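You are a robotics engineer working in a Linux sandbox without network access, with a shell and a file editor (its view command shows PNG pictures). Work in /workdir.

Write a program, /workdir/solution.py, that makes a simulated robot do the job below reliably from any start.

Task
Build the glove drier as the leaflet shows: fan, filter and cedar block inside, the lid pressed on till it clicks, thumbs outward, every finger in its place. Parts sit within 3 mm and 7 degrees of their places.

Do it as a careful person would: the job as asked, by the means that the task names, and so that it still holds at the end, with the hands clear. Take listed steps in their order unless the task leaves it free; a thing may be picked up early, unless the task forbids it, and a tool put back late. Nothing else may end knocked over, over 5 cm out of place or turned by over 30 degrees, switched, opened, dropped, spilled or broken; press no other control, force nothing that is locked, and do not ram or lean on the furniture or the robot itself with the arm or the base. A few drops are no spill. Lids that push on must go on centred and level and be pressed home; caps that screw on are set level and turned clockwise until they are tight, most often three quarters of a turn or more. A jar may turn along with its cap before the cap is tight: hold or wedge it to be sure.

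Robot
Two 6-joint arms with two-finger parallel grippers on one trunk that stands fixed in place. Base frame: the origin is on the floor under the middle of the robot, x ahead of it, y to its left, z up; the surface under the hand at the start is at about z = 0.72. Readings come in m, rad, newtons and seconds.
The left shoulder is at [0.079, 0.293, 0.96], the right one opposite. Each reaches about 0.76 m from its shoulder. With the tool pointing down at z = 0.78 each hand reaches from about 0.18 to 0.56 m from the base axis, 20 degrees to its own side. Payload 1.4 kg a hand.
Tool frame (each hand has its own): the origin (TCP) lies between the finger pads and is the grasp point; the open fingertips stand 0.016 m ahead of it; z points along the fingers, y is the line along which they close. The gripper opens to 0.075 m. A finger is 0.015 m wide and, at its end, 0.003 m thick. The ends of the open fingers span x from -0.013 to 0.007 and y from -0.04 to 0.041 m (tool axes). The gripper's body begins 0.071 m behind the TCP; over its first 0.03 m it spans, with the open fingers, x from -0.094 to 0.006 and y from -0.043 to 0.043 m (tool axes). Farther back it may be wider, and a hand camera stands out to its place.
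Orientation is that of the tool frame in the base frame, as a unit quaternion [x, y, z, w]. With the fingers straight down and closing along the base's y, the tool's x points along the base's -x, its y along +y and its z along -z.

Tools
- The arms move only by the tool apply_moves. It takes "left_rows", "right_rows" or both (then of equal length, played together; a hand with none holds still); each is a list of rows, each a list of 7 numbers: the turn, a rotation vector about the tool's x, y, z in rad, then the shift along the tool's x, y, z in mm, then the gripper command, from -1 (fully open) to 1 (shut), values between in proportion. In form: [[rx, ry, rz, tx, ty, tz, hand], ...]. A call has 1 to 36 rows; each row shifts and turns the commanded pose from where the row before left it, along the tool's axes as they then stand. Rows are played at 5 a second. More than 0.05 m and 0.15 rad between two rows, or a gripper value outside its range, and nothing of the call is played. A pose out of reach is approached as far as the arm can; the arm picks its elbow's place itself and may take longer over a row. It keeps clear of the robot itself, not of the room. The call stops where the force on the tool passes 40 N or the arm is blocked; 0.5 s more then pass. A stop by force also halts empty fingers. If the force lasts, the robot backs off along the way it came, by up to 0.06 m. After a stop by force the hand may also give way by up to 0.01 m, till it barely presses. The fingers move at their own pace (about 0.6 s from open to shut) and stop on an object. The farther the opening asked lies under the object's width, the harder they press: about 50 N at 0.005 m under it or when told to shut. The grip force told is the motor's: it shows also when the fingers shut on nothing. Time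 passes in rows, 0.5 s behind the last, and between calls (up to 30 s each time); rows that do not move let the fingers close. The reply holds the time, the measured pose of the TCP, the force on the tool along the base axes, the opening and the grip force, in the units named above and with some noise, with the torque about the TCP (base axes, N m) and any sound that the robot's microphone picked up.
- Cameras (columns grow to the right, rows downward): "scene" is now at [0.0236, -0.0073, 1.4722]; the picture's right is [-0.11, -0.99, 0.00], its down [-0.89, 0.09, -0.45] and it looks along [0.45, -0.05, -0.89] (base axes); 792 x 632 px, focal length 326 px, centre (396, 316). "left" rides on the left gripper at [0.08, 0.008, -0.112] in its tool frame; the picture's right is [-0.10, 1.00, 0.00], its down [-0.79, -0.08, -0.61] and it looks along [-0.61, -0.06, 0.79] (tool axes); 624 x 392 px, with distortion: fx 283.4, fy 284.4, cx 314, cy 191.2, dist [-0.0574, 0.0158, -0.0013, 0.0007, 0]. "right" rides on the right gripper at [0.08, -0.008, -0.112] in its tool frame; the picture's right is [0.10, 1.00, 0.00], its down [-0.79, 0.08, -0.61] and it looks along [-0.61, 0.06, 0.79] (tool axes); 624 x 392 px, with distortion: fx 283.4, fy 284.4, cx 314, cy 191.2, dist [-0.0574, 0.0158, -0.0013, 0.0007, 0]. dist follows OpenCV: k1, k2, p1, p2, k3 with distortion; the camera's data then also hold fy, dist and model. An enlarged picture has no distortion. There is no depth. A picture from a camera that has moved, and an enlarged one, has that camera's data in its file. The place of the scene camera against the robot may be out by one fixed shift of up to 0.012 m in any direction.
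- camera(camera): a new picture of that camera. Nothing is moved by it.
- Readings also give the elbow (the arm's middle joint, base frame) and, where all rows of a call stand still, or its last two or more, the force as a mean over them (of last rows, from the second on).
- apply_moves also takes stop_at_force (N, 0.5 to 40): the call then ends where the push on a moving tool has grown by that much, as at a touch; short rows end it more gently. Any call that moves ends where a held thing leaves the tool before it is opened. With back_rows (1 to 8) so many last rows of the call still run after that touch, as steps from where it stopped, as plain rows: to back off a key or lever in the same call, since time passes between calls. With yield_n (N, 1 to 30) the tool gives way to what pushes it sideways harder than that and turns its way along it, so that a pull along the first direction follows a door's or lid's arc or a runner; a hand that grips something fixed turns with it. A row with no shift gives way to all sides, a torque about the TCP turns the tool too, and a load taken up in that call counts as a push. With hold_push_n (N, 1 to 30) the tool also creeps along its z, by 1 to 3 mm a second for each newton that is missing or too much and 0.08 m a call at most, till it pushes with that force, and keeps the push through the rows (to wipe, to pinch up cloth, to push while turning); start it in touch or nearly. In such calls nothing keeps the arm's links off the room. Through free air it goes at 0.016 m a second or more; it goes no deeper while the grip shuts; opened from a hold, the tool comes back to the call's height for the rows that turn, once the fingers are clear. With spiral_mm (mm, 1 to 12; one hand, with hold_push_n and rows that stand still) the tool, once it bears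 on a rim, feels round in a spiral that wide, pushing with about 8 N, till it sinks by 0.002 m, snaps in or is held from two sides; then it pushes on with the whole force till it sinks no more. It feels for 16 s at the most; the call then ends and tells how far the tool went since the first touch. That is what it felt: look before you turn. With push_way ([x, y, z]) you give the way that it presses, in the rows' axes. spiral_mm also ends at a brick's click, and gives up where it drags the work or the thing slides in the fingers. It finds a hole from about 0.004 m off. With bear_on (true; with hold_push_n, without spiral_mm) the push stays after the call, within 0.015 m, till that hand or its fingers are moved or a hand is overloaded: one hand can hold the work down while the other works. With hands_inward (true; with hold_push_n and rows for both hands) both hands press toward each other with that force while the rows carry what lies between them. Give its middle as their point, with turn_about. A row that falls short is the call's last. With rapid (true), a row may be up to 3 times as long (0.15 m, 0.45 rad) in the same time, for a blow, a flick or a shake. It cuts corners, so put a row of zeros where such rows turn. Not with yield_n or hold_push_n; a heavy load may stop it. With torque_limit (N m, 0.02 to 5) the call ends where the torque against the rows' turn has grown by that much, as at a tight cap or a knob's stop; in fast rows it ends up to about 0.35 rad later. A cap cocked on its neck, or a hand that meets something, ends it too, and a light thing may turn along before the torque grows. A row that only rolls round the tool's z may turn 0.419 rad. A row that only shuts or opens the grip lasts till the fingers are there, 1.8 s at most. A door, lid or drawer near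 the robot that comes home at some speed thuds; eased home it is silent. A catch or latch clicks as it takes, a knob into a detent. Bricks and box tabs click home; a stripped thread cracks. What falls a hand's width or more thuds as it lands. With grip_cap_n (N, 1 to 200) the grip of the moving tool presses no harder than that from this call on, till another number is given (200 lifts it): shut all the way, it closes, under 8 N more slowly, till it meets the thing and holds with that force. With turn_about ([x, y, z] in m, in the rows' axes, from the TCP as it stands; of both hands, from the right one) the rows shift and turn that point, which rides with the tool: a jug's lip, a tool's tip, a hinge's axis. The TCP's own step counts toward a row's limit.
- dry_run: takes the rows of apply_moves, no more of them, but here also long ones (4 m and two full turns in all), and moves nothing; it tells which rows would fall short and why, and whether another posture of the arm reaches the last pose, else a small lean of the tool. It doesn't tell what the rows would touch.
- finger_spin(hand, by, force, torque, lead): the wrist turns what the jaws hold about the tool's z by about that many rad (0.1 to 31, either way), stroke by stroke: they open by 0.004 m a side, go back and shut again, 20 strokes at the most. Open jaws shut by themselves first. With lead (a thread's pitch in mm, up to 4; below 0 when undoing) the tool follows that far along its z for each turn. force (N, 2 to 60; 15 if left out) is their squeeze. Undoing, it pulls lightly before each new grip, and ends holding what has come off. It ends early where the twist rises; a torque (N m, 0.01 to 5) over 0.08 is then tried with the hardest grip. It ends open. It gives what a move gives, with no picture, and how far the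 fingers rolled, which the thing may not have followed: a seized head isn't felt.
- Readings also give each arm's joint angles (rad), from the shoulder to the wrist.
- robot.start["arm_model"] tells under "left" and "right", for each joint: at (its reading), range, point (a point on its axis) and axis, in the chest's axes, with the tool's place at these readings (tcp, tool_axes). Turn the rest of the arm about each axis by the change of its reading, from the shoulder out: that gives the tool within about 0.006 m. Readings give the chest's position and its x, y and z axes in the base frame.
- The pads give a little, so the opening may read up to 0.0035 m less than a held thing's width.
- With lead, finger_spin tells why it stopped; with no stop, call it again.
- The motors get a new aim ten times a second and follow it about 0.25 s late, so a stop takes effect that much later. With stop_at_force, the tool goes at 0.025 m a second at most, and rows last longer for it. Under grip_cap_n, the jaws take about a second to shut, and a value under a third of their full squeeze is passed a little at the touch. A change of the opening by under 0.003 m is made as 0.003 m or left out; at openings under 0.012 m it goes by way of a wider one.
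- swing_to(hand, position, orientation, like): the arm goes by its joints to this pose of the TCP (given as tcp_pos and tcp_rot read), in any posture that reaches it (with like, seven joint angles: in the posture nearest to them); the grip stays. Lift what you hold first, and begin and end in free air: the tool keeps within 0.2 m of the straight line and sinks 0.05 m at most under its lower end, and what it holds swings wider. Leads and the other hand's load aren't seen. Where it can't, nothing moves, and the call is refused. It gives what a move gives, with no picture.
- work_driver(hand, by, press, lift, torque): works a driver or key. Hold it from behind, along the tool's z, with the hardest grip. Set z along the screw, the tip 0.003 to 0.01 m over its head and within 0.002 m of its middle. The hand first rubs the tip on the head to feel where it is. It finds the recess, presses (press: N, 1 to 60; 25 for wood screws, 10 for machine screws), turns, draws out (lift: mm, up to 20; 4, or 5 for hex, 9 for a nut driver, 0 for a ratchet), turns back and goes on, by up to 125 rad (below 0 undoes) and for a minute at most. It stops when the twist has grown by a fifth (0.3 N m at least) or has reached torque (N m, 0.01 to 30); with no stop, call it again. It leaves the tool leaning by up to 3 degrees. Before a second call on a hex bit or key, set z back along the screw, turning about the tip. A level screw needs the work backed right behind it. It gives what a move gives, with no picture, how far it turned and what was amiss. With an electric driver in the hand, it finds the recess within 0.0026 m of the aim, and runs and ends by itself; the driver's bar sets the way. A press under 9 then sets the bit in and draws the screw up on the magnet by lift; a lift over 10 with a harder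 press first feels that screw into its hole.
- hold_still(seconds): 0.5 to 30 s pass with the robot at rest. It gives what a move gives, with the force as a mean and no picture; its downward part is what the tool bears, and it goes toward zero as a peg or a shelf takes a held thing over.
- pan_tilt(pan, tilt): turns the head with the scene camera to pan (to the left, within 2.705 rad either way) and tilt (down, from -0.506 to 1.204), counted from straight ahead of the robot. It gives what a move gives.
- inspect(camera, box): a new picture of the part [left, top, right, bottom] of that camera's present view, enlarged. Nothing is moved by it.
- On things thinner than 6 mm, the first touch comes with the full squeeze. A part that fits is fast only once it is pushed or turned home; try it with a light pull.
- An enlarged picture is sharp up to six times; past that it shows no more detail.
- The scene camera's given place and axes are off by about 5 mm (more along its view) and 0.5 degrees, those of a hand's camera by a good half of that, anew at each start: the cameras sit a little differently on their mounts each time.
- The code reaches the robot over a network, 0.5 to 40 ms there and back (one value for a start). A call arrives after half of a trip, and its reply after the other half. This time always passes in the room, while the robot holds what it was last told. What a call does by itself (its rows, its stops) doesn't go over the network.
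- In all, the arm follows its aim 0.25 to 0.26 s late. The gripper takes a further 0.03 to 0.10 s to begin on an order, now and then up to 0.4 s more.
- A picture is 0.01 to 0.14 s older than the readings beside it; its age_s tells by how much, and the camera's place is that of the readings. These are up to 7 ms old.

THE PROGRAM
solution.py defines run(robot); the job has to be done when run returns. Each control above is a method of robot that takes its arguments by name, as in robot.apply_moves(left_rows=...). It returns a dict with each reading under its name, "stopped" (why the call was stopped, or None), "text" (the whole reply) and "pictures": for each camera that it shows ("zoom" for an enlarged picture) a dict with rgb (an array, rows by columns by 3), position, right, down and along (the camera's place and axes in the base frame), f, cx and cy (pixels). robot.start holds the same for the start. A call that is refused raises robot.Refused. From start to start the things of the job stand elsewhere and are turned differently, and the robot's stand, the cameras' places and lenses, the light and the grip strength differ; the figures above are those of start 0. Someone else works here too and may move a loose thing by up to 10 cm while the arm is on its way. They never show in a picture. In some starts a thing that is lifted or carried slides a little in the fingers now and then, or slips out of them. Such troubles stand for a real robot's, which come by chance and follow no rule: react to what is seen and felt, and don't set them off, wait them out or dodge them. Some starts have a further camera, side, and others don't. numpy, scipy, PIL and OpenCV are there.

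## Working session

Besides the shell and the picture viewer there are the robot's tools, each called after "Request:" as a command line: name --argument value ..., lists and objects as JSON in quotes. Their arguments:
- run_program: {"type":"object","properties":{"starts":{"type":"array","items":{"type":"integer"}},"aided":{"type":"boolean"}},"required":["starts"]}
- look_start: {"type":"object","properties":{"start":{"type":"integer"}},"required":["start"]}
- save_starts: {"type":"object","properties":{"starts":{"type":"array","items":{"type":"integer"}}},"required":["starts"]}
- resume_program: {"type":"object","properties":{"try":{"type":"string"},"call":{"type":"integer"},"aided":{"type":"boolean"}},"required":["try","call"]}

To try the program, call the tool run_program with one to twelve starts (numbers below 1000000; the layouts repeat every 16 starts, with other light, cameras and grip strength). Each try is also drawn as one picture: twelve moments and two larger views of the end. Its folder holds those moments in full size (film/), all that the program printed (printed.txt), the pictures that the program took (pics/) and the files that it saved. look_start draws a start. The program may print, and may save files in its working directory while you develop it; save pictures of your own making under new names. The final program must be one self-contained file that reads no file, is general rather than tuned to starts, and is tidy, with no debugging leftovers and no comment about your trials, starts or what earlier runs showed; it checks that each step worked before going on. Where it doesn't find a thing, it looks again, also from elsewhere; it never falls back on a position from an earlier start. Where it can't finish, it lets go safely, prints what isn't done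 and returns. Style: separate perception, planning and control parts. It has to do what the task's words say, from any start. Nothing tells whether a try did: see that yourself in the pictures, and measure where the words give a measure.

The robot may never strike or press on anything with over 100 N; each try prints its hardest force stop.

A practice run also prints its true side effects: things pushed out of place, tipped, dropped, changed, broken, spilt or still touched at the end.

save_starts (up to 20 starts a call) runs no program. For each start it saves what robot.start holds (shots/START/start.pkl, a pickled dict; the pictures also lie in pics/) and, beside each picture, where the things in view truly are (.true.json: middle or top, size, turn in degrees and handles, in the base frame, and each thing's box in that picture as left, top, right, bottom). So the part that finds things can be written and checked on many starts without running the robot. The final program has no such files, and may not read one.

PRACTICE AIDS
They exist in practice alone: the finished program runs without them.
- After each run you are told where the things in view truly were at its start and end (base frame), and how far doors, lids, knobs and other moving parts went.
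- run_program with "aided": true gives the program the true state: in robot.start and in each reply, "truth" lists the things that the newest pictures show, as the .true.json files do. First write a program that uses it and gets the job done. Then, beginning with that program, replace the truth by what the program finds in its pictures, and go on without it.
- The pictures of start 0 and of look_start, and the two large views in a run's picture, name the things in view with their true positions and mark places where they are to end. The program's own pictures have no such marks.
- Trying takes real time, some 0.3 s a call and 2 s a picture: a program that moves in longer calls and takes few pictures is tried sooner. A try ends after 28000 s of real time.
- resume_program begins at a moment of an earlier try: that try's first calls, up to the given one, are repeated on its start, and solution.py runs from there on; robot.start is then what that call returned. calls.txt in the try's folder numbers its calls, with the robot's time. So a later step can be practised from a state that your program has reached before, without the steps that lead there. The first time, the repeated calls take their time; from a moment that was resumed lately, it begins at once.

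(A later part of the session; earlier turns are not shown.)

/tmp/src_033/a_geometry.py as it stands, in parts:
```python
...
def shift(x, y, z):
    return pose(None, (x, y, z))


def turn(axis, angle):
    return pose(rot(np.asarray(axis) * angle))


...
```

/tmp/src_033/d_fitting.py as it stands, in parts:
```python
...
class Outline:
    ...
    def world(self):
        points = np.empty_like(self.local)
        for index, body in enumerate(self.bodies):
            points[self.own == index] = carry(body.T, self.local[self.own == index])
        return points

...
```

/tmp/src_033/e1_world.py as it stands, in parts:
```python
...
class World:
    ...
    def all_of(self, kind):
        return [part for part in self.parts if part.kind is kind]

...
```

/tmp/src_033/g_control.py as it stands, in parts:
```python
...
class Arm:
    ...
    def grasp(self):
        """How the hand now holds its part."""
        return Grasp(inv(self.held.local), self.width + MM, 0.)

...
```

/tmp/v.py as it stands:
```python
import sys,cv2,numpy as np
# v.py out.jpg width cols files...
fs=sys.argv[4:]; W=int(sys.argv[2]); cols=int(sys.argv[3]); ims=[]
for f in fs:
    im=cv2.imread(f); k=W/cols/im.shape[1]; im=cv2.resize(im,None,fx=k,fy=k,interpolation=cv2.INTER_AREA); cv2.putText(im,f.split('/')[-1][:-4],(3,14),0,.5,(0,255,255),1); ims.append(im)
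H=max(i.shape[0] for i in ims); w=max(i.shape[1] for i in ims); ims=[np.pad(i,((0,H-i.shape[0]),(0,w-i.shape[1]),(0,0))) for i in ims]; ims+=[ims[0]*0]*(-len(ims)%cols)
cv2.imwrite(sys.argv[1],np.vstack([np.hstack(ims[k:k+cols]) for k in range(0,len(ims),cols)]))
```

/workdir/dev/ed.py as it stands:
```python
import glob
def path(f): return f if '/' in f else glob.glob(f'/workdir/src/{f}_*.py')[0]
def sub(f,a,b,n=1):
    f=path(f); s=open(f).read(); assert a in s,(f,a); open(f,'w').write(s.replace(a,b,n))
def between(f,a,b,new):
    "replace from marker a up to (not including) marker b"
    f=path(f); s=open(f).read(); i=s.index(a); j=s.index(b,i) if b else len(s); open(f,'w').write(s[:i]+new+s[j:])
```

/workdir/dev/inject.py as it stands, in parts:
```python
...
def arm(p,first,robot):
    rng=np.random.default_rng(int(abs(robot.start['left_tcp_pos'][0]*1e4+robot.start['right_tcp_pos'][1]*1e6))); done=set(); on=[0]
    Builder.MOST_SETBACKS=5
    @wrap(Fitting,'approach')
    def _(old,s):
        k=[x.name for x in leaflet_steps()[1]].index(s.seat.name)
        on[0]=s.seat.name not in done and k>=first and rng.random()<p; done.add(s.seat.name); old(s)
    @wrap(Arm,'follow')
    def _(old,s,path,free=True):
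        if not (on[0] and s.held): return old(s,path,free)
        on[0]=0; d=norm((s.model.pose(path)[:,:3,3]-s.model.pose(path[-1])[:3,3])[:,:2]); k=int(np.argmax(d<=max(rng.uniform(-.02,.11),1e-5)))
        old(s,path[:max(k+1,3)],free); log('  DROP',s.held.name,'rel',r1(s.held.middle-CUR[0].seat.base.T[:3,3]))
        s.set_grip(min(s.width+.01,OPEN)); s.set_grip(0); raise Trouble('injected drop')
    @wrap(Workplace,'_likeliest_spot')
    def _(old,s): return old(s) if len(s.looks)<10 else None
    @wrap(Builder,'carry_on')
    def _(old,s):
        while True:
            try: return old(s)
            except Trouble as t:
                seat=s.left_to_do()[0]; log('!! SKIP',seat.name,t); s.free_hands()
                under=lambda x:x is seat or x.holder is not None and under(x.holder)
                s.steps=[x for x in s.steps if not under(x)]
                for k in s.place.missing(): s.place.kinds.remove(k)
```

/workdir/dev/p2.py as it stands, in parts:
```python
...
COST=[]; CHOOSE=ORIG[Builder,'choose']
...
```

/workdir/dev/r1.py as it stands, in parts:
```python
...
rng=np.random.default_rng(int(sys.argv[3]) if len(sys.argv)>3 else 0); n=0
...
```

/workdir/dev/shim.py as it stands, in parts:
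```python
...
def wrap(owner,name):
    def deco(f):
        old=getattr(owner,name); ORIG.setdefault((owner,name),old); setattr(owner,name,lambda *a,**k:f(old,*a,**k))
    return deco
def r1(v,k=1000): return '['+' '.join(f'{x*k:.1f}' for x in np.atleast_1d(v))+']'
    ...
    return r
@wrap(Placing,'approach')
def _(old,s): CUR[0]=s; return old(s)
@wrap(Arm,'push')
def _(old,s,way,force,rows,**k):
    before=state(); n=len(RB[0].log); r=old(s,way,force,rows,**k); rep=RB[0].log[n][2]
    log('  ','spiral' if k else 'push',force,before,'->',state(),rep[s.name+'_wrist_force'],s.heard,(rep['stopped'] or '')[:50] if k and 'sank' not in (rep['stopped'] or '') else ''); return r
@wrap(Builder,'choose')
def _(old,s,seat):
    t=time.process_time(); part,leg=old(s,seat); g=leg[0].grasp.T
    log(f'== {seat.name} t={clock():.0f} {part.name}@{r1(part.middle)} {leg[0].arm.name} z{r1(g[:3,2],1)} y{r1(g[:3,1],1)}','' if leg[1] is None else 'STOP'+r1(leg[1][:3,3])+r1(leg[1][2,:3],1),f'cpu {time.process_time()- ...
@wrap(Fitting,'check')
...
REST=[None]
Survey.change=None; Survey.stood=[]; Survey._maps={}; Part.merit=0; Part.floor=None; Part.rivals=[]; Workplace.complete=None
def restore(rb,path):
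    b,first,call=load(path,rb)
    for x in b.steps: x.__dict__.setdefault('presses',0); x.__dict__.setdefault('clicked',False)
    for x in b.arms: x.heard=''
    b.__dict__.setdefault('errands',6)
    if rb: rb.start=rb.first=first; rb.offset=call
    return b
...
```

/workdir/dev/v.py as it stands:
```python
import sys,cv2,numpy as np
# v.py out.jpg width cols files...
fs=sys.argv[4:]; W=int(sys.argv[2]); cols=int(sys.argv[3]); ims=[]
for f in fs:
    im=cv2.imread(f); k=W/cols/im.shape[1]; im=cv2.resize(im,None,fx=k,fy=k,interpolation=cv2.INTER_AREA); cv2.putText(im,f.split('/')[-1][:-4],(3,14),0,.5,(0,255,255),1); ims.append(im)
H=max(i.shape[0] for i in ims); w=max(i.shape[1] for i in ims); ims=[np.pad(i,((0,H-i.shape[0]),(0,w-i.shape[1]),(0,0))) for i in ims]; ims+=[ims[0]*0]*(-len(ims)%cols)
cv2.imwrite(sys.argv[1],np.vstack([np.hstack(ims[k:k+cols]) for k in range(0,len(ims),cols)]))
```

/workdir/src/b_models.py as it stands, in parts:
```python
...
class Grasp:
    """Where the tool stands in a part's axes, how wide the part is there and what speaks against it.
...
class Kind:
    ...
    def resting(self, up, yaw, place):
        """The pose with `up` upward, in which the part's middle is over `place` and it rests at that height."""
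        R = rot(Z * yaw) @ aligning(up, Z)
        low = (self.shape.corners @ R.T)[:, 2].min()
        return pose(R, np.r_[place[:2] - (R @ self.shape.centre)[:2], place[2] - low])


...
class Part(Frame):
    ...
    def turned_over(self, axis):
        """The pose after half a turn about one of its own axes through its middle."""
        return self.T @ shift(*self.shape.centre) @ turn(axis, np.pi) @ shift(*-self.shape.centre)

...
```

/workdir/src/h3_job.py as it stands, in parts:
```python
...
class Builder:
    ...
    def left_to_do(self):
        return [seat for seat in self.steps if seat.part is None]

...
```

```bash
cd /workdir; cat > /tmp/b.py <<'E'
import sys; sys.path.insert(0,'/workdir/dev')
from p2 import *
b=restore(None,'/workdir/runs/033_start77/ck_2.pkl'); w=b.world; b.errands=0; seat=b.steps[2]; fan=w.all_of(FAN)[0]; T0=fan.T
for a in b.arms: a.failures=[]
base=b.foundation.part
for name,T in (('mat',fan.turned_over(X)),('pin',seat.T@shift(0,0,.024)@turn(X,np.pi)),('base',base.T@shift(0,-.04,.036)@turn(X,np.pi)),('edge',FAN.resting(X,.4,base.T[:3,3]+[0,.04,.008])),('edge2',FAN.resting(X,1.6,base.T[:3,3]+[0,-.11,.008]))):
    fan.T=T; out=[]
    for go in range(5):
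        COST.clear()
        try: part,leg=CHOOSE(b,seat)
        except Trouble as t: out.append(str(t)); break
        if leg[2] is None: out.append('PINCH'); break
        out.append(f'{min(COST):.1f} {leg[0].arm.name[0]}{leg[0].grasp.width*1e3:.0f}'+('' if leg[1] is None else r1(leg[1][2,:3],1)))
        if leg[1] is None: break
        part.T=leg[1]
    print(name,out)
E
python3 /tmp/b.py; for s in 75 77 79; do tail -3 runs/033_start$s/ck.txt | tr '\n' ' '; done; grep -n "DROP lid" -B3 -A12 runs/033_start79/log.txt | cut -c1-140 | head -30
```

```text
14 2038 15 2142 16 2460 14 1921 15 1975 16 2138 1 271 2 482 3 568 112-   [72] tool 1.0/0.3 ag 0.80 0.90/320 d 0.5/0.3  
113-   [73] tool 0.5/0.1 ag 0.74 0.87/320 d 0.2/0.0  
114-   [74] tool 0.9/0.1 ag 0.77 0.81/320 d 0.3/0.4  
115:  DROP lid rel [-6.9 -3.1 77.7]
116-!! t=670 lid: injected drop
117-!! SKIP lid the drier can't be made out
118-Traceback (most recent call last):
119-  File "/workdir/dev/inject.py", line 21, in _
120-    try: return old(s)
121-                ~~~^^^
122-  File "/workdir/src/h3_job.py", line 28, in carry_on
123-    self.take_stock()
124-    ~~~~~~~~~~~~~~~^^
125-  File "/workdir/dev/shim.py", line 14, in <lambda>
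126-    old=getattr(owner,name); ORIG.setdefault((owner,name),old); setattr(owner,name,lambda *a,**k:f(old,*a,**k))
127-                                                                                                 ~^^^^^^^^^^^^Traceback (most recent call last):
  File "/tmp/b.py", line 3, in <module>
    b=restore(None,'/workdir/runs/033_start77/ck_2.pkl'); w=b.world; b.errands=0; seat=b.steps[2]; fan=w.all_of(FAN)[0]; T0=fan.T
                                                                                                       ~~~~~~~~~~~~~^^^
IndexError: list index out of range
```

```bash
cd /workdir; sed -i 's/033_start77/033_start79/' /tmp/b.py; python3 /tmp/b.py; grep -n "^def \|^class " dev/base.py | head -20; sed -n '/^class Rec/,/^def /p' dev/base.py | head -40
```

```text
mat ['20.2 l56[1.0 0.0 0.0]', '9.3 l56']
pin ['20.9 r56[1.0 0.0 0.0]', '7.7 r56']
base ['20.4 r56[1.0 0.0 0.0]', '7.7 r56']
edge ['14.9 r24[1.0 0.0 0.0]', '6.8 r56']
edge2 ['13.8 r56[1.0 0.0 0.0]', '6.8 r56']
4:def unit(v):
6:def rot(v): return cv2.Rodrigues(np.asarray(v,float))[0]
7:def rotvec(R): return Rotation.from_matrix(R).as_rotvec()
8:def pose(R=None,p=(0,0,0)):
12:def inv(T): return pose(T[:3,:3].T,-T[:3,:3].T@T[:3,3])
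13:def ap(T,P): return np.asarray(P)@T[:3,:3].T+T[:3,3]
14:def rx(a): return rot([a,0,0])
15:def ry(a): return rot([0,a,0])
16:def rz(a): return rot([0,0,a])
20:def q_of(r,h):
24:def q_to(q,h):
28:def tcp_of(r,h): return pose(Rotation.from_quat(r[h+'_tcp_rot']).as_matrix(),r[h+'_tcp_pos'])
29:def frames(q,h):
35:def fk(q,h): return frames(q,h)[-1]
36:def jac(q,h):
41:def ik(T,h):
54:def tool(p,yaw=0,tilt=0,side=0): return pose(rz(yaw)@ry(-tilt)@rx(side)@DOWN,p)
55:class View:
66:def load(run,n,cam='zoom'):
71:class Rec:
class Rec:
    "robot wrapper that records all calls (no images)"
    def __init__(s,robot):
        s.r=robot; s.start=robot.start; s.Refused=robot.Refused; s.log=[('start',{},s.strip(robot.start))]; s.last=dict(robot.start)
    def strip(s,r): return {k:({c:{a:b for a,b in p.items() if a!='rgb'} for c,p in v.items()} if k=='pictures' else v) for k,v in r.items()}
    def __getattr__(s,name):
        def f(**k):
            import time; t=time.time()
            try: r=getattr(s.r,name)(**k); e=TIMES.setdefault(name+k.get('camera','')[:1],[0,0]); e[0]+=1; e[1]+=time.time()-t
            except s.Refused as e:
                s.log.append((name,k,{'refused':str(e)})); raise
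            s.log.append((name,k,s.strip(r))); s.last.update(r); return r
        return f
    def save(s): pickle.dump(s.log,open('log.pkl','wb'))
def getlog(run):
```

```bash
cd /workdir; cat > /tmp/e.py <<'E'
import sys; sys.path.insert(0,'/workdir/dev')
from ed import *
f='/workdir/dev/inject.py'
between(f,"    @wrap(Fitting,'approach')","        old(s,path[:max","""    @wrap(Placing,'approach')
    def _(old,s):
        on[0]=rng.random()<p*(2 if s.kind in (FAN,PALM,FILTER) else 1) and list(done.values()).count(s.part.kind)<3; old(s)
    @wrap(Arm,'follow')
    def _(old,s,path,free=True):
        if not (on[0] and s.held): return old(s,path,free)
        on[0]=0; k=int(rng.uniform(.1,1)*len(path)); done[len(done)]=s.held.kind
""")
sub(f,"done=set()","done={}")
sub(f,"CUR[0].seat.base.T[:3,3]","CUR[0].place.world.all_of(BASE)[0].T[:3,3]")
sub(f,"                seat=s.left_to_do()[0];","                if not s.left_to_do(): raise\n                seat=s.left_to_do()[0];")
sub('/workdir/dev/shim.py',"'' if leg[1] is None else 'STOP'","'PINCH' if leg[2] is None else '' if leg[1] is None else 'STOP'")
sub('/workdir/dev/shim.py',"Workplace.complete=None","Workplace.complete=None; Grasp.rough=False")
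E
python3 /tmp/e.py; dev/mk.sh "limit=3600,keep=1,drops=.14"; cat dev/ds.sh dev/sm.sh
```

```text
#!/bin/bash
# drop summary: ds.sh RUN [width]
for r in /workdir/runs/$1*; do echo "## ${r##*/}"; grep -h 'DROP\|TRUE\|  over\|closer\|!!\|END' $r/log.txt | grep -v 'injected' | sed 's/ e-t.*//; s/ finger//g; s/ tube//g; s/stopped in row [0-9]* ([a-z]* hand): //; s/; the commanded.*//; s/\.[0-9]\([] ]\)/\1/g' | uniq | cut -c1-${2:-110}; done
#!/bin/bash
# short summary of runs: sm.sh 026 [width of trouble lines]
for d in /workdir/runs/$1_start*; do echo "$(basename $d): done $(tail -1 $d/ck.txt | cut -d' ' -f1) spirals $(grep -c spiral $d/log.txt) stops $(grep -c STOP $d/log.txt) closer $(grep -c '  closer' $d/log.txt) $(grep END $d/log.txt | cut -c1-32)"; grep -E '^!!|Error' $d/log.txt | cut -c3-${2:-110} | head -${3:-14}; done
```

Request:
run_program --starts '[80,81,82,83,84,85,86,87]' --aided true

```text
start 80: the program ran to its end; ended at 1557 s after 1432 calls; force stops 0; side effects: none; picture: runs/034_start80/film.png
truly, at the start (base frame, m): glove drier base middle [0.47, 0.0, 0.752], turned -90.0 degrees; fan wheel middle [0.417, 0.377, 0.741], turned 118.0 degrees; air filter middle [0.407, -0.45, 0.743], turned -176.0 degrees; cedar block middle [0.262, -0.438, 0.741], turned -174.0 degrees; wrist tube middle [0.248, 0.256, 0.758], turned 47.0 degrees; drier palm middle [0.303, 0.202, 0.768], turned 180.0 degrees; little finger tube middle [0.615, 0.081, 0.745], turned -97.0 degrees; medium finger tube middle [0.33, 0.286, 0.761], turned 118.0 degrees; long finger tube middle [0.525, 0.195, 0.766], turned -90.0 degrees; medium finger tube middle [0.589, -0.013, 0.752], turned 60.0 degrees; thumb tube middle [0.302, 0.339, 0.753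], turned 152.0 degrees; wrist tube middle [0.254, -0.376, 0.758], turned 45.0 degrees; drier palm middle [0.392, -0.288, 0.768], turned 68.0 degrees; little finger tube middle [0.422, -0.165, 0.754], turned 26.0 degrees; medium finger tube middle [0.575, 0.128, 0.761], turned -97.0 degrees; long finger tube middle [0.525, -0.395, 0.766], turned -90.0 degrees
truly, at the end (base frame, m): glove drier base middle [0.47, 0.001, 0.752], turned -90.0 degrees; fan wheel middle [0.47, 0.001, 0.753], turned -16.0 degrees; wrist tube middle [0.471, 0.073, 0.809], turned 91.0 degrees; drier palm middle [0.471, 0.087, 0.859], turned 90.0 degrees; little finger tube middle [0.471, 0.037, 0.907], turned 141.0 degrees; medium finger tube middle [0.471, 0.109, 0.914], turned -152.0 degrees; long finger tube middle [0.47, 0.085, 0.92], turned -47.0 degrees; medium finger tube middle [0.471, 0.061, 0.914], turned 65.0 degrees; thumb tube middle [0.471, 0.137, 0.882], turned -117.0 degrees; wrist tube middle [0.47, -0.072, 0.809], turned -90.0 degrees; drier palm middle [0.47, -0.085, 0.859], turned -91.0 degrees; little finger tube middle [0.471, -0.035, 0.907], turned -111.0 degrees; medium finger tube middle [0.47, -0.06, 0.914], turned -115.0 degrees; long finger tube middle [0.47, -0.083, 0.92], turned 46.0 degrees; medium finger tube middle [0.469, -0.108, 0.914], turned 60.0 degrees; thumb tube middle [0.469, -0.135, 0.882], turned 109.0 degrees

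start 81: the program ran to its end; ended at 1582 s after 1538 calls; force stops 0; side effects: none; picture: runs/034_start81/film.png
truly, at the start (base frame, m): glove drier base middle [0.42, -0.1, 0.752], turned -90.0 degrees; fan wheel middle [0.369, 0.139, 0.741], turned -14.0 degrees; air filter middle [0.428, -0.499, 0.744], turned 171.0 degrees; cedar block middle [0.182, -0.364, 0.738], turned 98.0 degrees; wrist tube middle [0.231, 0.227, 0.758], turned 166.0 degrees; drier palm middle [0.247, 0.33, 0.768], turned -173.0 degrees; little finger tube middle [0.546, 0.207, 0.745], turned 111.0 degrees; medium finger tube middle [0.217, 0.175, 0.761], turned 180.0 degrees; long finger tube middle [0.475, 0.095, 0.766], turned -90.0 degrees; medium finger tube middle [0.51, 0.171, 0.761], turned -155.0 degrees; thumb tube middle [0.295, 0.182, 0.753], turned -61.0 degrees; wrist tube middle [0.375, -0.291, 0.758], turned 162.0 degrees; drier palm middle [0.375, -0.414, 0.768], turned -90.0 degrees; little finger tube middle [0.368, -0.508, 0.754], turned 3.0 degrees; medium finger tube middle [0.514, 0.006, 0.761], turned -121.0 degrees; long finger tube middle [0.475, -0.495, 0.766], turned -90.0 degrees
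truly, at the end (base frame, m): glove drier base middle [0.421, -0.1, 0.752], turned -90.0 degrees; fan wheel middle [0.421, -0.1, 0.753], turned -44.0 degrees; wrist tube middle [0.421, -0.171, 0.809], turned 90.0 degrees; drier palm middle [0.421, -0.015, 0.859], turned 89.0 degrees; little finger tube middle [0.42, -0.064, 0.907], turned 110.0 degrees; medium finger tube middle [0.42, -0.04, 0.914], turned -31.0 degrees; long finger tube middle [0.421, -0.016, 0.92], turned -104.0 degrees; medium finger tube middle [0.422, 0.008, 0.914], turned -142.0 degrees; thumb tube middle [0.422, 0.035, 0.882], turned 11.0 degrees; wrist tube middle [0.421, -0.028, 0.809], turned -91.0 degrees; drier palm middle [0.421, -0.184, 0.859], turned -90.0 degrees; little finger tube middle [0.42, -0.135, 0.907], turned -81.0 degrees; medium finger tube middle [0.594, 0.49, 0.728], turned 92.0 degrees; long finger tube middle [0.421, -0.183, 0.92], turned 105.0 degrees; medium finger tube middle [0.42, -0.159, 0.914], turned 152.0 degrees; thumb tube middle [0.421, -0.235, 0.882], turned -33.0 degrees

start 82: the program ran to its end; ended at 1687 s after 1548 calls; force stops 0; side effects: none; picture: runs/034_start82/film.png
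truly, at the start (base frame, m): glove drier base middle [0.42, -0.05, 0.752], turned -90.0 degrees; fan wheel middle [0.212, 0.259, 0.741], turned 27.0 degrees; air filter middle [0.363, -0.259, 0.744], turned -4.0 degrees; cedar block middle [0.309, -0.336, 0.741], turned 118.0 degrees; wrist tube middle [0.495, 0.376, 0.758], turned -1.0 degrees; drier palm middle [0.311, 0.315, 0.768], turned 99.0 degrees; little finger tube middle [0.576, 0.104, 0.745], turned 81.0 degrees; medium finger tube middle [0.349, 0.156, 0.761], turned 112.0 degrees; long finger tube middle [0.475, 0.145, 0.766], turned -90.0 degrees; medium finger tube middle [0.42, 0.251, 0.761], turned -119.0 degrees; thumb tube middle [0.314, 0.221, 0.753], turned -21.0 degrees; wrist tube middle [0.308, -0.233, 0.758], turned -24.0 degrees; drier palm middle [0.264, -0.544, 0.734], turned -17.0 degrees; little finger tube middle [0.363, -0.461, 0.754], turned -109.0 degrees; medium finger tube middle [0.525, 0.058, 0.761], turned -116.0 degrees; long finger tube middle [0.475, -0.445, 0.766], turned -90.0 degrees
truly, at the end (base frame, m): glove drier base middle [0.421, -0.05, 0.752], turned -90.0 degrees; air filter middle [0.42, -0.131, 0.752], turned -90.0 degrees; cedar block middle [0.421, 0.038, 0.749], turned -90.0 degrees; wrist tube middle [0.421, 0.021, 0.809], turned -90.0 degrees; drier palm middle [0.422, 0.035, 0.859], turned 88.0 degrees; little finger tube middle [0.42, -0.015, 0.907], turned -1.0 degrees; medium finger tube middle [0.422, 0.057, 0.914], turned -173.0 degrees; long finger tube middle [0.422, 0.033, 0.92], turned -137.0 degrees; medium finger tube middle [0.421, 0.009, 0.914], turned 88.0 degrees; thumb tube middle [0.423, 0.086, 0.882], turned 32.0 degrees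; wrist tube middle [0.421, -0.123, 0.809], turned 90.0 degrees; drier palm middle [0.421, -0.136, 0.859], turned -88.0 degrees; little finger tube middle [0.42, -0.087, 0.907], turned 46.0 degrees; medium finger tube middle [0.422, -0.159, 0.914], turned -73.0 degrees; long finger tube middle [0.421, -0.135, 0.92], turned 77.0 degrees; medium finger tube middle [0.421, -0.111, 0.914], turned 134.0 degrees

start 83: the program ran to its end; ended at 2142 s after 1767 calls; force stops 0; side effects: none; picture: runs/034_start83/film.png
truly, at the start (base frame, m): glove drier base middle [0.47, 0.0, 0.752], turned -90.0 degrees; fan wheel middle [0.567, 0.437, 0.741], turned 135.0 degrees; air filter middle [0.279, -0.465, 0.73], turned 90.0 degrees; cedar block middle [0.288, -0.333, 0.741], turned -96.0 degrees; wrist tube middle [0.365, 0.201, 0.758], turned 174.0 degrees; drier palm middle [0.411, 0.509, 0.734], turned -12.0 degrees; little finger tube middle [0.491, 0.318, 0.754], turned 95.0 degrees; medium finger tube middle [0.413, 0.206, 0.761], turned -78.0 degrees; long finger tube middle [0.525, 0.195, 0.766], turned -90.0 degrees; medium finger tube middle [0.61, 0.069, 0.752], turned 95.0 degrees; thumb tube middle [0.246, 0.289, 0.753], turned -86.0 degrees; wrist tube middle [0.45, -0.278, 0.758], turned -50.0 degrees; drier palm middle [0.463, -0.438, 0.768], turned -173.0 degrees; little finger tube middle [0.416, -0.175, 0.754], turned -1.0 degrees; medium finger tube middle [0.487, -0.16, 0.761], turned -178.0 degrees; long finger tube middle [0.525, -0.395, 0.766], turned -90.0 degrees
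truly, at the end (base frame, m): glove drier base middle [0.471, 0.0, 0.752], turned -90.0 degrees; fan wheel middle [0.472, 0.0, 0.753], turned 97.0 degrees; wrist tube middle [0.472, 0.072, 0.809], turned 90.0 degrees; drier palm middle [0.472, -0.085, 0.859], turned -90.0 degrees; little finger tube middle [0.471, -0.035, 0.907], turned 4.0 degrees; medium finger tube middle [0.472, 0.107, 0.914], turned -49.0 degrees; long finger tube middle [0.472, 0.083, 0.92], turned -121.0 degrees; medium finger tube middle [0.472, 0.059, 0.914], turned 137.0 degrees; thumb tube middle [0.472, 0.135, 0.882], turned 56.0 degrees; wrist tube middle [0.471, -0.072, 0.809], turned -90.0 degrees; drier palm middle [0.472, 0.085, 0.859], turned 90.0 degrees; little finger tube middle [0.472, 0.035, 0.907], turned 11.0 degrees; medium finger tube middle [0.471, -0.059, 0.914], turned -178.0 degrees; long finger tube middle [0.472, -0.083, 0.92], turned 30.0 degrees; medium finger tube middle [0.471, -0.107, 0.914], turned 148.0 degrees; thumb tube middle [0.471, -0.135, 0.882], turned 43.0 degrees

start 84: the program ran to its end; ended at 2953 s after 2659 calls; force stops 0; side effects: none; picture: runs/034_start84/film.png
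truly, at the start (base frame, m): glove drier base middle [0.42, -0.05, 0.752], turned -90.0 degrees; fan wheel middle [0.202, 0.211, 0.741], turned -95.0 degrees; air filter middle [0.252, -0.44, 0.744], turned -166.0 degrees; cedar block middle [0.198, -0.239, 0.741], turned -7.0 degrees; wrist tube middle [0.294, 0.302, 0.758], turned -102.0 degrees; drier palm middle [0.289, 0.186, 0.768], turned 74.0 degrees; little finger tube middle [0.5, -0.051, 0.754], turned 37.0 degrees; medium finger tube middle [0.252, 0.398, 0.752], turned 153.0 degrees; long finger tube middle [0.475, 0.145, 0.766], turned -90.0 degrees; medium finger tube middle [0.483, 0.257, 0.761], turned -96.0 degrees; thumb tube middle [0.344, 0.306, 0.753], turned 105.0 degrees; wrist tube middle [0.358, -0.231, 0.758], turned 57.0 degrees; drier palm middle [0.397, -0.555, 0.734], turned 174.0 degrees; little finger tube middle [0.252, -0.266, 0.754], turned -175.0 degrees; medium finger tube middle [0.526, -0.299, 0.761], turned 28.0 degrees; long finger tube middle [0.475, -0.445, 0.766], turned -90.0 degrees
truly, at the end (base frame, m): glove drier base middle [0.424, -0.048, 0.752], turned -88.0 degrees; wrist tube middle [0.422, 0.024, 0.809], turned 91.0 degrees; drier palm middle [0.422, 0.037, 0.859], turned 90.0 degrees; little finger tube middle [0.426, -0.083, 0.907], turned 128.0 degrees; medium finger tube middle [0.428, -0.156, 0.914], turned 100.0 degrees; long finger tube middle [0.421, 0.036, 0.92], turned -120.0 degrees; medium finger tube middle [0.426, -0.107, 0.914], turned -130.0 degrees; thumb tube middle [0.421, 0.087, 0.882], turned -146.0 degrees; wrist tube middle [0.426, -0.12, 0.809], turned 92.0 degrees; drier palm middle [0.427, -0.133, 0.859], turned -88.0 degrees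; little finger tube middle [0.422, -0.012, 0.907], turned 110.0 degrees; medium finger tube middle [0.422, 0.012, 0.914], turned 102.0 degrees; long finger tube middle [0.427, -0.131, 0.92], turned 77.0 degrees; medium finger tube middle [0.422, 0.06, 0.914], turned 152.0 degrees; thumb tube middle [0.429, -0.183, 0.882], turned 34.0 degrees; glove drier lid middle [0.424, -0.048, 0.785], turned -89.0 degrees

start 85: the program ran to its end; ended at 2290 s after 1995 calls; force stops 0; side effects: none; picture: runs/034_start85/film.png
truly, at the start (base frame, m): glove drier base middle [0.42, 0.05, 0.752], turned -90.0 degrees; fan wheel middle [0.23, 0.422, 0.741], turned -32.0 degrees; air filter middle [0.258, -0.137, 0.744], turned -123.0 degrees; cedar block middle [0.182, -0.262, 0.738], turned -82.0 degrees; wrist tube middle [0.291, 0.315, 0.758], turned -79.0 degrees; drier palm middle [0.36, 0.391, 0.769], turned -82.0 degrees; little finger tube middle [0.521, 0.218, 0.754], turned -113.0 degrees; medium finger tube middle [0.294, 0.417, 0.761], turned -165.0 degrees; long finger tube middle [0.475, 0.245, 0.766], turned -90.0 degrees; medium finger tube middle [0.555, 0.259, 0.752], turned -90.0 degrees; thumb tube middle [0.514, 0.444, 0.753], turned -15.0 degrees; wrist tube middle [0.317, -0.206, 0.758], turned -168.0 degrees; drier palm middle [0.375, -0.364, 0.768], turned -97.0 degrees; little finger tube middle [0.455, -0.398, 0.745], turned 168.0 degrees; medium finger tube middle [0.517, 0.097, 0.761], turned 52.0 degrees; long finger tube middle [0.475, -0.345, 0.766], turned -90.0 degrees
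truly, at the end (base frame, m): glove drier base middle [0.421, 0.05, 0.752], turned -90.0 degrees; fan wheel middle [0.42, 0.05, 0.753], turned -60.0 degrees; wrist tube middle [0.421, 0.122, 0.809], turned -89.0 degrees; drier palm middle [0.42, 0.135, 0.859], turned 92.0 degrees; little finger tube middle [0.423, 0.086, 0.907], turned -141.0 degrees; medium finger tube middle [0.422, 0.11, 0.914], turned -118.0 degrees; long finger tube middle [0.421, 0.134, 0.92], turned -121.0 degrees; medium finger tube middle [0.42, 0.158, 0.914], turned -118.0 degrees; thumb tube middle [0.419, 0.185, 0.882], turned -43.0 degrees; wrist tube middle [0.421, -0.022, 0.809], turned -90.0 degrees; drier palm middle [0.421, -0.036, 0.859], turned -90.0 degrees; little finger tube middle [0.421, 0.014, 0.907], turned -60.0 degrees; medium finger tube middle [0.421, -0.01, 0.914], turned 66.0 degrees; long finger tube middle [0.42, -0.034, 0.92], turned 90.0 degrees; medium finger tube middle [0.421, -0.058, 0.914], turned 57.0 degrees; thumb tube middle [0.675, -0.197, 0.729], turned -87.0 degrees

start 86: the program ran to its end; ended at 2836 s after 1969 calls; force stops 0; side effects: gd palm r on the floor; picture: runs/034_start86/film.png
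truly, at the start (base frame, m): glove drier base middle [0.47, 0.0, 0.752], turned -90.0 degrees; fan wheel middle [0.427, 0.251, 0.741], turned 8.0 degrees; air filter middle [0.364, -0.265, 0.744], turned -165.0 degrees; cedar block middle [0.435, -0.21, 0.741], turned -66.0 degrees; wrist tube middle [0.285, 0.429, 0.758], turned 44.0 degrees; drier palm middle [0.576, 0.416, 0.768], turned -120.0 degrees; little finger tube middle [0.568, 0.086, 0.754], turned 113.0 degrees; medium finger tube middle [0.388, 0.417, 0.761], turned 174.0 degrees; long finger tube middle [0.525, 0.195, 0.766], turned -90.0 degrees; medium finger tube middle [0.493, 0.225, 0.761], turned 163.0 degrees; thumb tube middle [0.362, 0.223, 0.753], turned 31.0 degrees; wrist tube middle [0.287, -0.218, 0.758], turned -109.0 degrees; drier palm middle [0.288, -0.432, 0.768], turned 149.0 degrees; little finger tube middle [0.307, -0.163, 0.754], turned 179.0 degrees; medium finger tube middle [0.485, -0.258, 0.761], turned -128.0 degrees; long finger tube middle [0.525, -0.395, 0.766], turned -90.0 degrees
truly, at the end (base frame, m): glove drier base middle [0.47, 0.0, 0.752], turned -90.0 degrees; fan wheel middle [0.471, 0.0, 0.753], turned 161.0 degrees; cedar block middle [0.471, 0.088, 0.749], turned 90.0 degrees; wrist tube middle [0.47, 0.073, 0.809], turned 89.0 degrees; drier palm middle [0.47, 0.086, 0.859], turned 88.0 degrees; little finger tube middle [0.57, 0.025, 0.737], turned 39.0 degrees; medium finger tube middle [0.379, 0.458, 0.733], turned -168.0 degrees; long finger tube middle [0.596, 0.123, 0.728], turned 10.0 degrees; medium finger tube middle [0.469, 0.061, 0.914], turned 147.0 degrees; thumb tube middle [0.471, 0.136, 0.882], turned 120.0 degrees; wrist tube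 middle [0.471, -0.072, 0.809], turned -90.0 degrees; little finger tube middle [0.469, 0.037, 0.907], turned 85.0 degrees; medium finger tube middle [0.485, -0.258, 0.761], turned -128.0 degrees; long finger tube middle [0.47, 0.085, 0.92], turned -32.0 degrees; medium finger tube middle [0.471, 0.109, 0.914], turned -121.0 degrees; thumb tube middle [0.577, -0.121, 0.753], turned 80.0 degrees

start 87: the program ran to its end; ended at 1901 s after 1763 calls; force stops 0; side effects: none; picture: runs/034_start87/film.png
truly, at the start (base frame, m): glove drier base middle [0.47, 0.0, 0.752], turned -90.0 degrees; fan wheel middle [0.267, 0.395, 0.741], turned -172.0 degrees; air filter middle [0.309, -0.416, 0.744], turned -112.0 degrees; cedar block middle [0.439, -0.2, 0.741], turned -168.0 degrees; wrist tube middle [0.388, 0.275, 0.758], turned 151.0 degrees; drier palm middle [0.451, 0.407, 0.768], turned -87.0 degrees; little finger tube middle [0.588, 0.03, 0.745], turned 150.0 degrees; medium finger tube middle [0.388, 0.473, 0.728], turned -176.0 degrees; long finger tube middle [0.525, 0.195, 0.766], turned -90.0 degrees; medium finger tube middle [0.466, 0.234, 0.761], turned -76.0 degrees; thumb tube middle [0.212, 0.291, 0.729], turned 86.0 degrees; wrist tube middle [0.255, -0.352, 0.758], turned 69.0 degrees; drier palm middle [0.423, -0.437, 0.768], turned -88.0 degrees; little finger tube middle [0.353, -0.339, 0.754], turned -169.0 degrees; medium finger tube middle [0.611, -0.008, 0.737], turned -82.0 degrees; long finger tube middle [0.525, -0.395, 0.766], turned -90.0 degrees
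truly, at the end (base frame, m): glove drier base middle [0.471, 0.0, 0.752], turned -90.0 degrees; fan wheel middle [0.471, 0.0, 0.753], turned 39.0 degrees; air filter middle [0.47, -0.079, 0.752], turned -90.0 degrees; cedar block middle [0.471, 0.089, 0.749], turned -90.0 degrees; wrist tube middle [0.471, 0.072, 0.809], turned 90.0 degrees; drier palm middle [0.471, 0.086, 0.859], turned 89.0 degrees; little finger tube middle [0.47, 0.036, 0.907], turned -14.0 degrees; medium finger tube middle [0.472, -0.107, 0.914], turned -153.0 degrees; long finger tube middle [0.471, 0.084, 0.92], turned -151.0 degrees; medium finger tube middle [0.47, 0.06, 0.914], turned -80.0 degrees; thumb tube middle [0.472, -0.135, 0.882], turned 171.0 degrees; wrist tube middle [0.471, -0.071, 0.809], turned -90.0 degrees; drier palm middle [0.472, -0.085, 0.859], turned -90.0 degrees; little finger tube middle [0.472, -0.035, 0.907], turned -53.0 degrees; medium finger tube middle [0.472, -0.06, 0.914], turned 49.0 degrees; long finger tube middle [0.472, -0.083, 0.92], turned 30.0 degrees
```

```bash
cd /workdir; for r in runs/034_*; do echo "## ${r##*/} $(grep -c '^==' $r/log.txt) legs $(grep END $r/log.txt | cut -c1-32)"; grep -h 'DROP\|TRUE\|PINCH\|!!' $r/log.txt | grep -v 'injected' | sed 's/ e-t.*//; s/ finger//g; s/ tube//g; s/the [a-z]* arm was stopped: stopped in row [0-9]* ([a-z]* hand): //; s/; the commanded.*//; s/\.[0-9]\([] ]\)/\1/g; s/TRUE \([a-z ]*\)\[[^]]*\]/T \1/; s/ z\[.*\] PINCH/ PINCH/' | uniq | cut -c1-90 | head -34; done
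```

```text
## 034_start80 27 legs END t=1557 real 2841 cpu 421 {'a
!! t=263 cedar block: the right arm can't reach
  DROP wrist rel [-147 14 148]
  T wrist  rel [-120 -35 15] tilt 90
  DROP wrist rel [-159 -257 99]
  T wrist  rel [-160 -202 15] tilt 90
  DROP medium rel [-66 299 136]
  T medium  rel [-64 299 32] tilt 0
  DROP long rel [-5 190 255]
  T long  rel [-4 189 37] tilt 0
  DROP long rel [-28 -188 196]
  T long  rel [-70 -218 8] tilt 90
!! t=1557 the glove drier is built
## 034_start81 28 legs END t=1581 real 3009 cpu 395 {'a
!! t=491 left wrist: the arm was blocked (arm near the robot's body)
  DROP palm rel [-25 -135 170]
  T drier palm  rel [5 -199 20] tilt 82
  DROP palm rel [-38 -216 80]
  T drier palm  rel [-46 -213 14] tilt 90
!! t=907 right palm: the held thing left the tool
  T drier palm  rel [-61 -251 39] tilt 0
  DROP medium rel [4 -60 237]
  T medium  rel [173 590 -0] tilt 90
  DROP medium rel [-50 -197 162]
!! t=1498 right index: no hand can get at the medium
!! SKIP right index the right index couldn't be fitted
!! t=1581 the glove drier is built
## 034_start82 26 legs END t=1686 real 3296 cpu 485 {'a
!! t=128 the palm isn't where it was
  T drier palm  rel [-156 -494 5] tilt 90
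!! t=274 fan: the fan isn't seen where it was
!! t=280 the fan isn't where it was
  T fan wheel  rel [-175 381 12] tilt 0
  DROP palm rel [-85 346 165]
  T drier palm  rel [-85 347 39] tilt 0
!! t=892 left little: the left little has shifted in thes
!! t=1109 the medium isn't where it was
  T medium  rel [104 108 32] tilt 0
  DROP long rel [28 193 128]
  T long  rel [28 194 38] tilt 0
  DROP medium rel [107 112 141]
  T medium  rel [137 112 16] tilt 56
!! t=1466 the medium isn't where it was
  T medium  rel [137 112 16] tilt 56
!! t=1518 right index: no clear way for the left arm
  DROP medium rel [-127 373 68]
  T medium  rel [-127 371 9] tilt 90
!! t=1686 the glove drier is built
## 034_start83 28 legs END t=2142 real 3872 cpu 527 {'a
  DROP filter rel [-234 -255 211]
  T air filter  rel [-401 -164 -667] tilt 180
!! t=381 filter: it can't be found
  T air filter  rel [-401 -164 -667] tilt 180
!! t=481 filter: it can't be found
  T air filter  rel [-401 -164 -667] tilt 180
!! t=580 filter: it can't be found
  T air filter  rel [-401 -164 -667] tilt 180
!! t=673 filter: it can't be found
  T air filter  rel [-401 -164 -667] tilt 180
!! SKIP filter the filter couldn't be fitted
  DROP fan rel [103 428 129]
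  T fan wheel  rel [118 432 10] tilt 16
  DROP palm rel [-53 499 120]
  T drier palm  rel [-79 492 5] tilt 90
  DROP palm rel [-194 129 107]
  T drier palm  rel [-178 142 14] tilt 90
  DROP palm rel [-136 83 168]
  T drier palm  rel [-102 102 14] tilt 90
  DROP little rel [-34 201 177]
  T little  rel [-55 228 8] tilt 90
!! t=1860 right thumb: the right arm can't reach
!! t=1862 freeing the right hand: the right arm can't reach
!! t=2142 the glove drier is built
## 034_start84 40 legs END t=2952 real 5263 cpu 1030 {'
!! t=147 the medium isn't where it was
  T medium  rel [-168 448 23] tilt 0
  DROP filter rel [-38 -284 100]
  T air filter  rel [-19 -256 3] tilt 90
  DROP filter rel [-103 -276 77]
  T air filter  rel [-113 -258 3] tilt 90
  DROP filter rel [-56 -379 99]
!! t=568 fan: the right arm was stopped: out of reach
!! t=772 lid: the held thing left the tool
!! t=1407 left index: the left index doesn't enter its seat
  DROP medium rel [-53 147 227]
!! t=1429 the thumb isn't where it was
!! t=1429 the little isn't where it was
!! t=1429 the palm isn't where it was
!! t=1429 the medium isn't where it was
  T drier palm  rel [-0 86 130] tilt 0
  T little  rel [-1 36 178] tilt 0
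  T medium  rel [-1 60 185] tilt 0
  T medium  rel [-80 204 8] tilt 90
  T thumb  rel [-0 136 153] tilt 0
!! t=1568 left palm: it can't be found
!! t=1576 the wrist isn't where it was
  T wrist  rel [-1 72 80] tilt 0
  T drier palm  rel [-2 85 130] tilt 0
  T little  rel [-0 35 178] tilt 0
  T medium  rel [-1 59 185] tilt 0
  T thumb  rel [-3 135 153] tilt 0
  T drier palm  rel [-106 86 14] tilt 90
!! t=2137 the thumb isn't where it was
  T thumb  rel [-93 326 11] tilt 98
!! t=2192 the thumb isn't where it was
  T thumb  rel [-68 354 62] tilt 0
!! t=2264 the thumb isn't where it was
  T thumb  rel [-3 136 153] tilt 0
## 034_start85 27 legs END t=2289 real 3709 cpu 472 {'a
!! t=662 fan: the left arm was stopped: out of reach
  DROP palm rel [-2 -86 160]
  T drier palm  rel [-52 -233 20] tilt 91
!! t=1087 right palm: the held thing left the tool
  T drier palm  rel [-140 -74 14] tilt 90
  DROP palm rel [-153 -190 75]
  T drier palm  rel [-158 -227 14] tilt 90
  DROP thumb rel [129 -263 140]
!! t=1682 right thumb: it can't be found
!! t=1779 right thumb: it can't be found
!! t=1875 right thumb: it can't be found
!! t=1972 right thumb: it can't be found
!! SKIP right thumb the right thumb couldn't be fitted
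!! t=2289 the glove drier is built
## 034_start86 33 legs END t=2836 real 3879 cpu 729 {'a
  DROP filter rel [-45 -198 98]
  T air filter  rel [-46 -197 14] tilt 0
  DROP fan rel [-6 92 93]
!! t=328 the cedar block isn't where it was
  T fan wheel  rel [-21 89 43] tilt 15
  T cedar block  rel [1 88 20] tilt 0
!! t=383 cedar block: the cedar block isn't seen where it was
!! t=414 cedar block: the cedar block isn't seen where it was
!! t=447 cedar block: the cedar block isn't seen where it was
!! t=479 cedar block: the cedar block isn't seen where it was
!! t=512 cedar block: the cedar block isn't seen where it was
!! SKIP cedar block the cedar block couldn't be fitted
  DROP fan rel [0 25 90]
  T fan wheel  rel [-1 28 32] tilt 31
!! t=600 fan: the fan isn't seen where it was
!! t=701 lid: the drier isn't seen where it was
!! t=706 freeing the left hand: there is nowhere to put the lid as it is held
!! t=736 the medium isn't where it was
!! t=736 the palm isn't where it was
  T drier palm  rel [104 412 40] tilt 8
  T medium  rel [-92 458 4] tilt 101
!! t=797 lid: the drier isn't seen where it was
!! t=802 freeing the left hand: there is nowhere to put the lid as it is held
!! t=830 the palm isn't where it was
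  T drier palm  rel [165 391 5] tilt 90
!! t=872 lid: the drier isn't seen where it was
!! t=877 freeing the left hand: there is nowhere to put the lid as it is held
!! t=905 the medium isn't where it was
  T medium  rel [-91 458 4] tilt 101
  DROP wrist rel [-149 -155 128]
!! t=1049 the little isn't where it was
  T wrist  rel [-100 -188 15] tilt 90
  T little  rel [-195 -176 8] tilt 90
  DROP palm rel [-75 -84 169]
## 034_start87 28 legs END t=1901 real 3500 cpu 541 {'a
!! t=619 lid: the drier isn't seen where it was
!! t=626 freeing the right hand: there is nowhere to put the lid as it is held
  DROP medium rel [48 -64 270]
!! t=1311 right thumb: the drier isn't seen where it was
!! t=1393 right thumb: the drier isn't seen where it was
  DROP little rel [-56 -40 208]
  T little  rel [-180 -42 9] tilt 90
!! t=1901 the glove drier is built
```

```bash
cd /workdir; grep -B3 "drier isn't seen" runs/034_start8[67]/log.txt | sed 's/runs.034_start//; s/.log.txt//' | cut -c1-170
```

```text
86-   [62] tool 0.4/0.1 ag 0.79 0.87/320 d 0.1/0.1  
86-   [63] tool 0.8/0.1 ag 0.76 0.85/320 d 0.4/0.4  
86-   [64] tool 0.6/0.1 ag 0.71 0.73/320 d 0.5/0.2 p[-3.6 3.4 16.8] r[0.7 0.8 0.3] 
86:!! t=701 lid: the drier isn't seen where it was
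--
86-   [70] tool 0.3/0.2 ag 0.80 0.87/320 d 0.1/0.1  
86-   [71] tool 1.4/0.8 ag 0.75 0.78/320 d 0.2/0.3  
86-   [72] tool 0.3/0.2 ag 0.74 0.81/320 d 0.2/0.4 p[-4.2 1.5 16.0] r[-0.2 0.5 -0.1] 
86:!! t=797 lid: the drier isn't seen where it was
--
86-   [77] tool 0.2/0.1 ag 0.81 0.84/320 d 0.1/0.1  
86-   [78] tool 0.3/0.2 ag 0.81 0.82/320 d 1.0/0.4  
86-   [79] tool 0.2/0.1 ag 0.72 0.70/320 d 0.4/0.1 p[-3.2 0.0 15.6] r[0.6 0.9 -0.2] 
86:!! t=872 lid: the drier isn't seen where it was
--
87-   [64] tool 0.2/0.1 ag 0.72 0.66/320 d 0.0/0.1 p[3.1 2.0 11.6] r[0.3 -0.2 1.0] 
87-   spiral 10 p[-0.8 -0.6 4.8] r[-0.4 0.8 0.1] -> p[4.0 4.5 3.4] r[8.9 -7.3 1.3] [2.9, 5.6, 6.2]  
87-   [65] tool 1.7/0.2 ag 0.68 0.64/320 d 4.5/12.8 p[0.7 2.9 3.9] r[0.1 1.8 1.5] 
87:!! t=619 lid: the drier isn't seen where it was
--
87-   [150] tool 0.9/0.1 ag 0.72 0.72/310 d 1.1/1.3 p[-1.8 -1.2 28.6] r[-0.7 -3.4 0.7] e-t[-3.3 11.4 -0.3] y177.0 t1
87-   [151] tool 0.3/0.2 ag 0.67 0.71/316 d 0.1/0.4 p[-1.7 0.4 23.2] r[0.0 1.2 -0.3] e-t[-3.9 10.9 -0.1] y176.0 t2
87-   [152] tool 0.5/0.1 ag 0.51 0.65/306 d 0.3/0.4 p[1.1 -0.3 13.6] r[0.3 1.4 -0.8] e-t[-4.0 10.9 -0.0] y176.0 t2
87:!! t=1311 right thumb: the drier isn't seen where it was
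--
87-   [160] tool 0.3/0.1 ag 0.69 0.72/306 d 0.0/0.1 p[-3.0 -0.6 23.7] r[0.5 -0.2 0.2] e-t[-3.5 9.7 -0.5] y-151.0 t0
87-   spiral 2 p[-0.9 -1.0 15.0] r[-0.4 -0.4 0.2] -> p[-4.1 8.3 6.6] r[2.2 1.6 0.2] [-0.7, 0.5, 2.2]  
87-   [161] tool 0.0/0.0 ag 0.39 0.62/288 d 0.2/0.2 p[-3.5 8.1 7.3] r[2.5 3.2 1.9] e-t[-2.6 10.6 0.3] y-151.0 t2
87:!! t=1393 right thumb: the drier isn't seen where it was
```

```bash
cd /workdir; python3 dev/v.py /tmp/v.jpg 1500 1 runs/034_start86/ov/064.jpg runs/034_start87/ov/065.jpg runs/034_start87/ov/152.jpg runs/034_start87/ov/161.jpg
```

```text
(no output)
```

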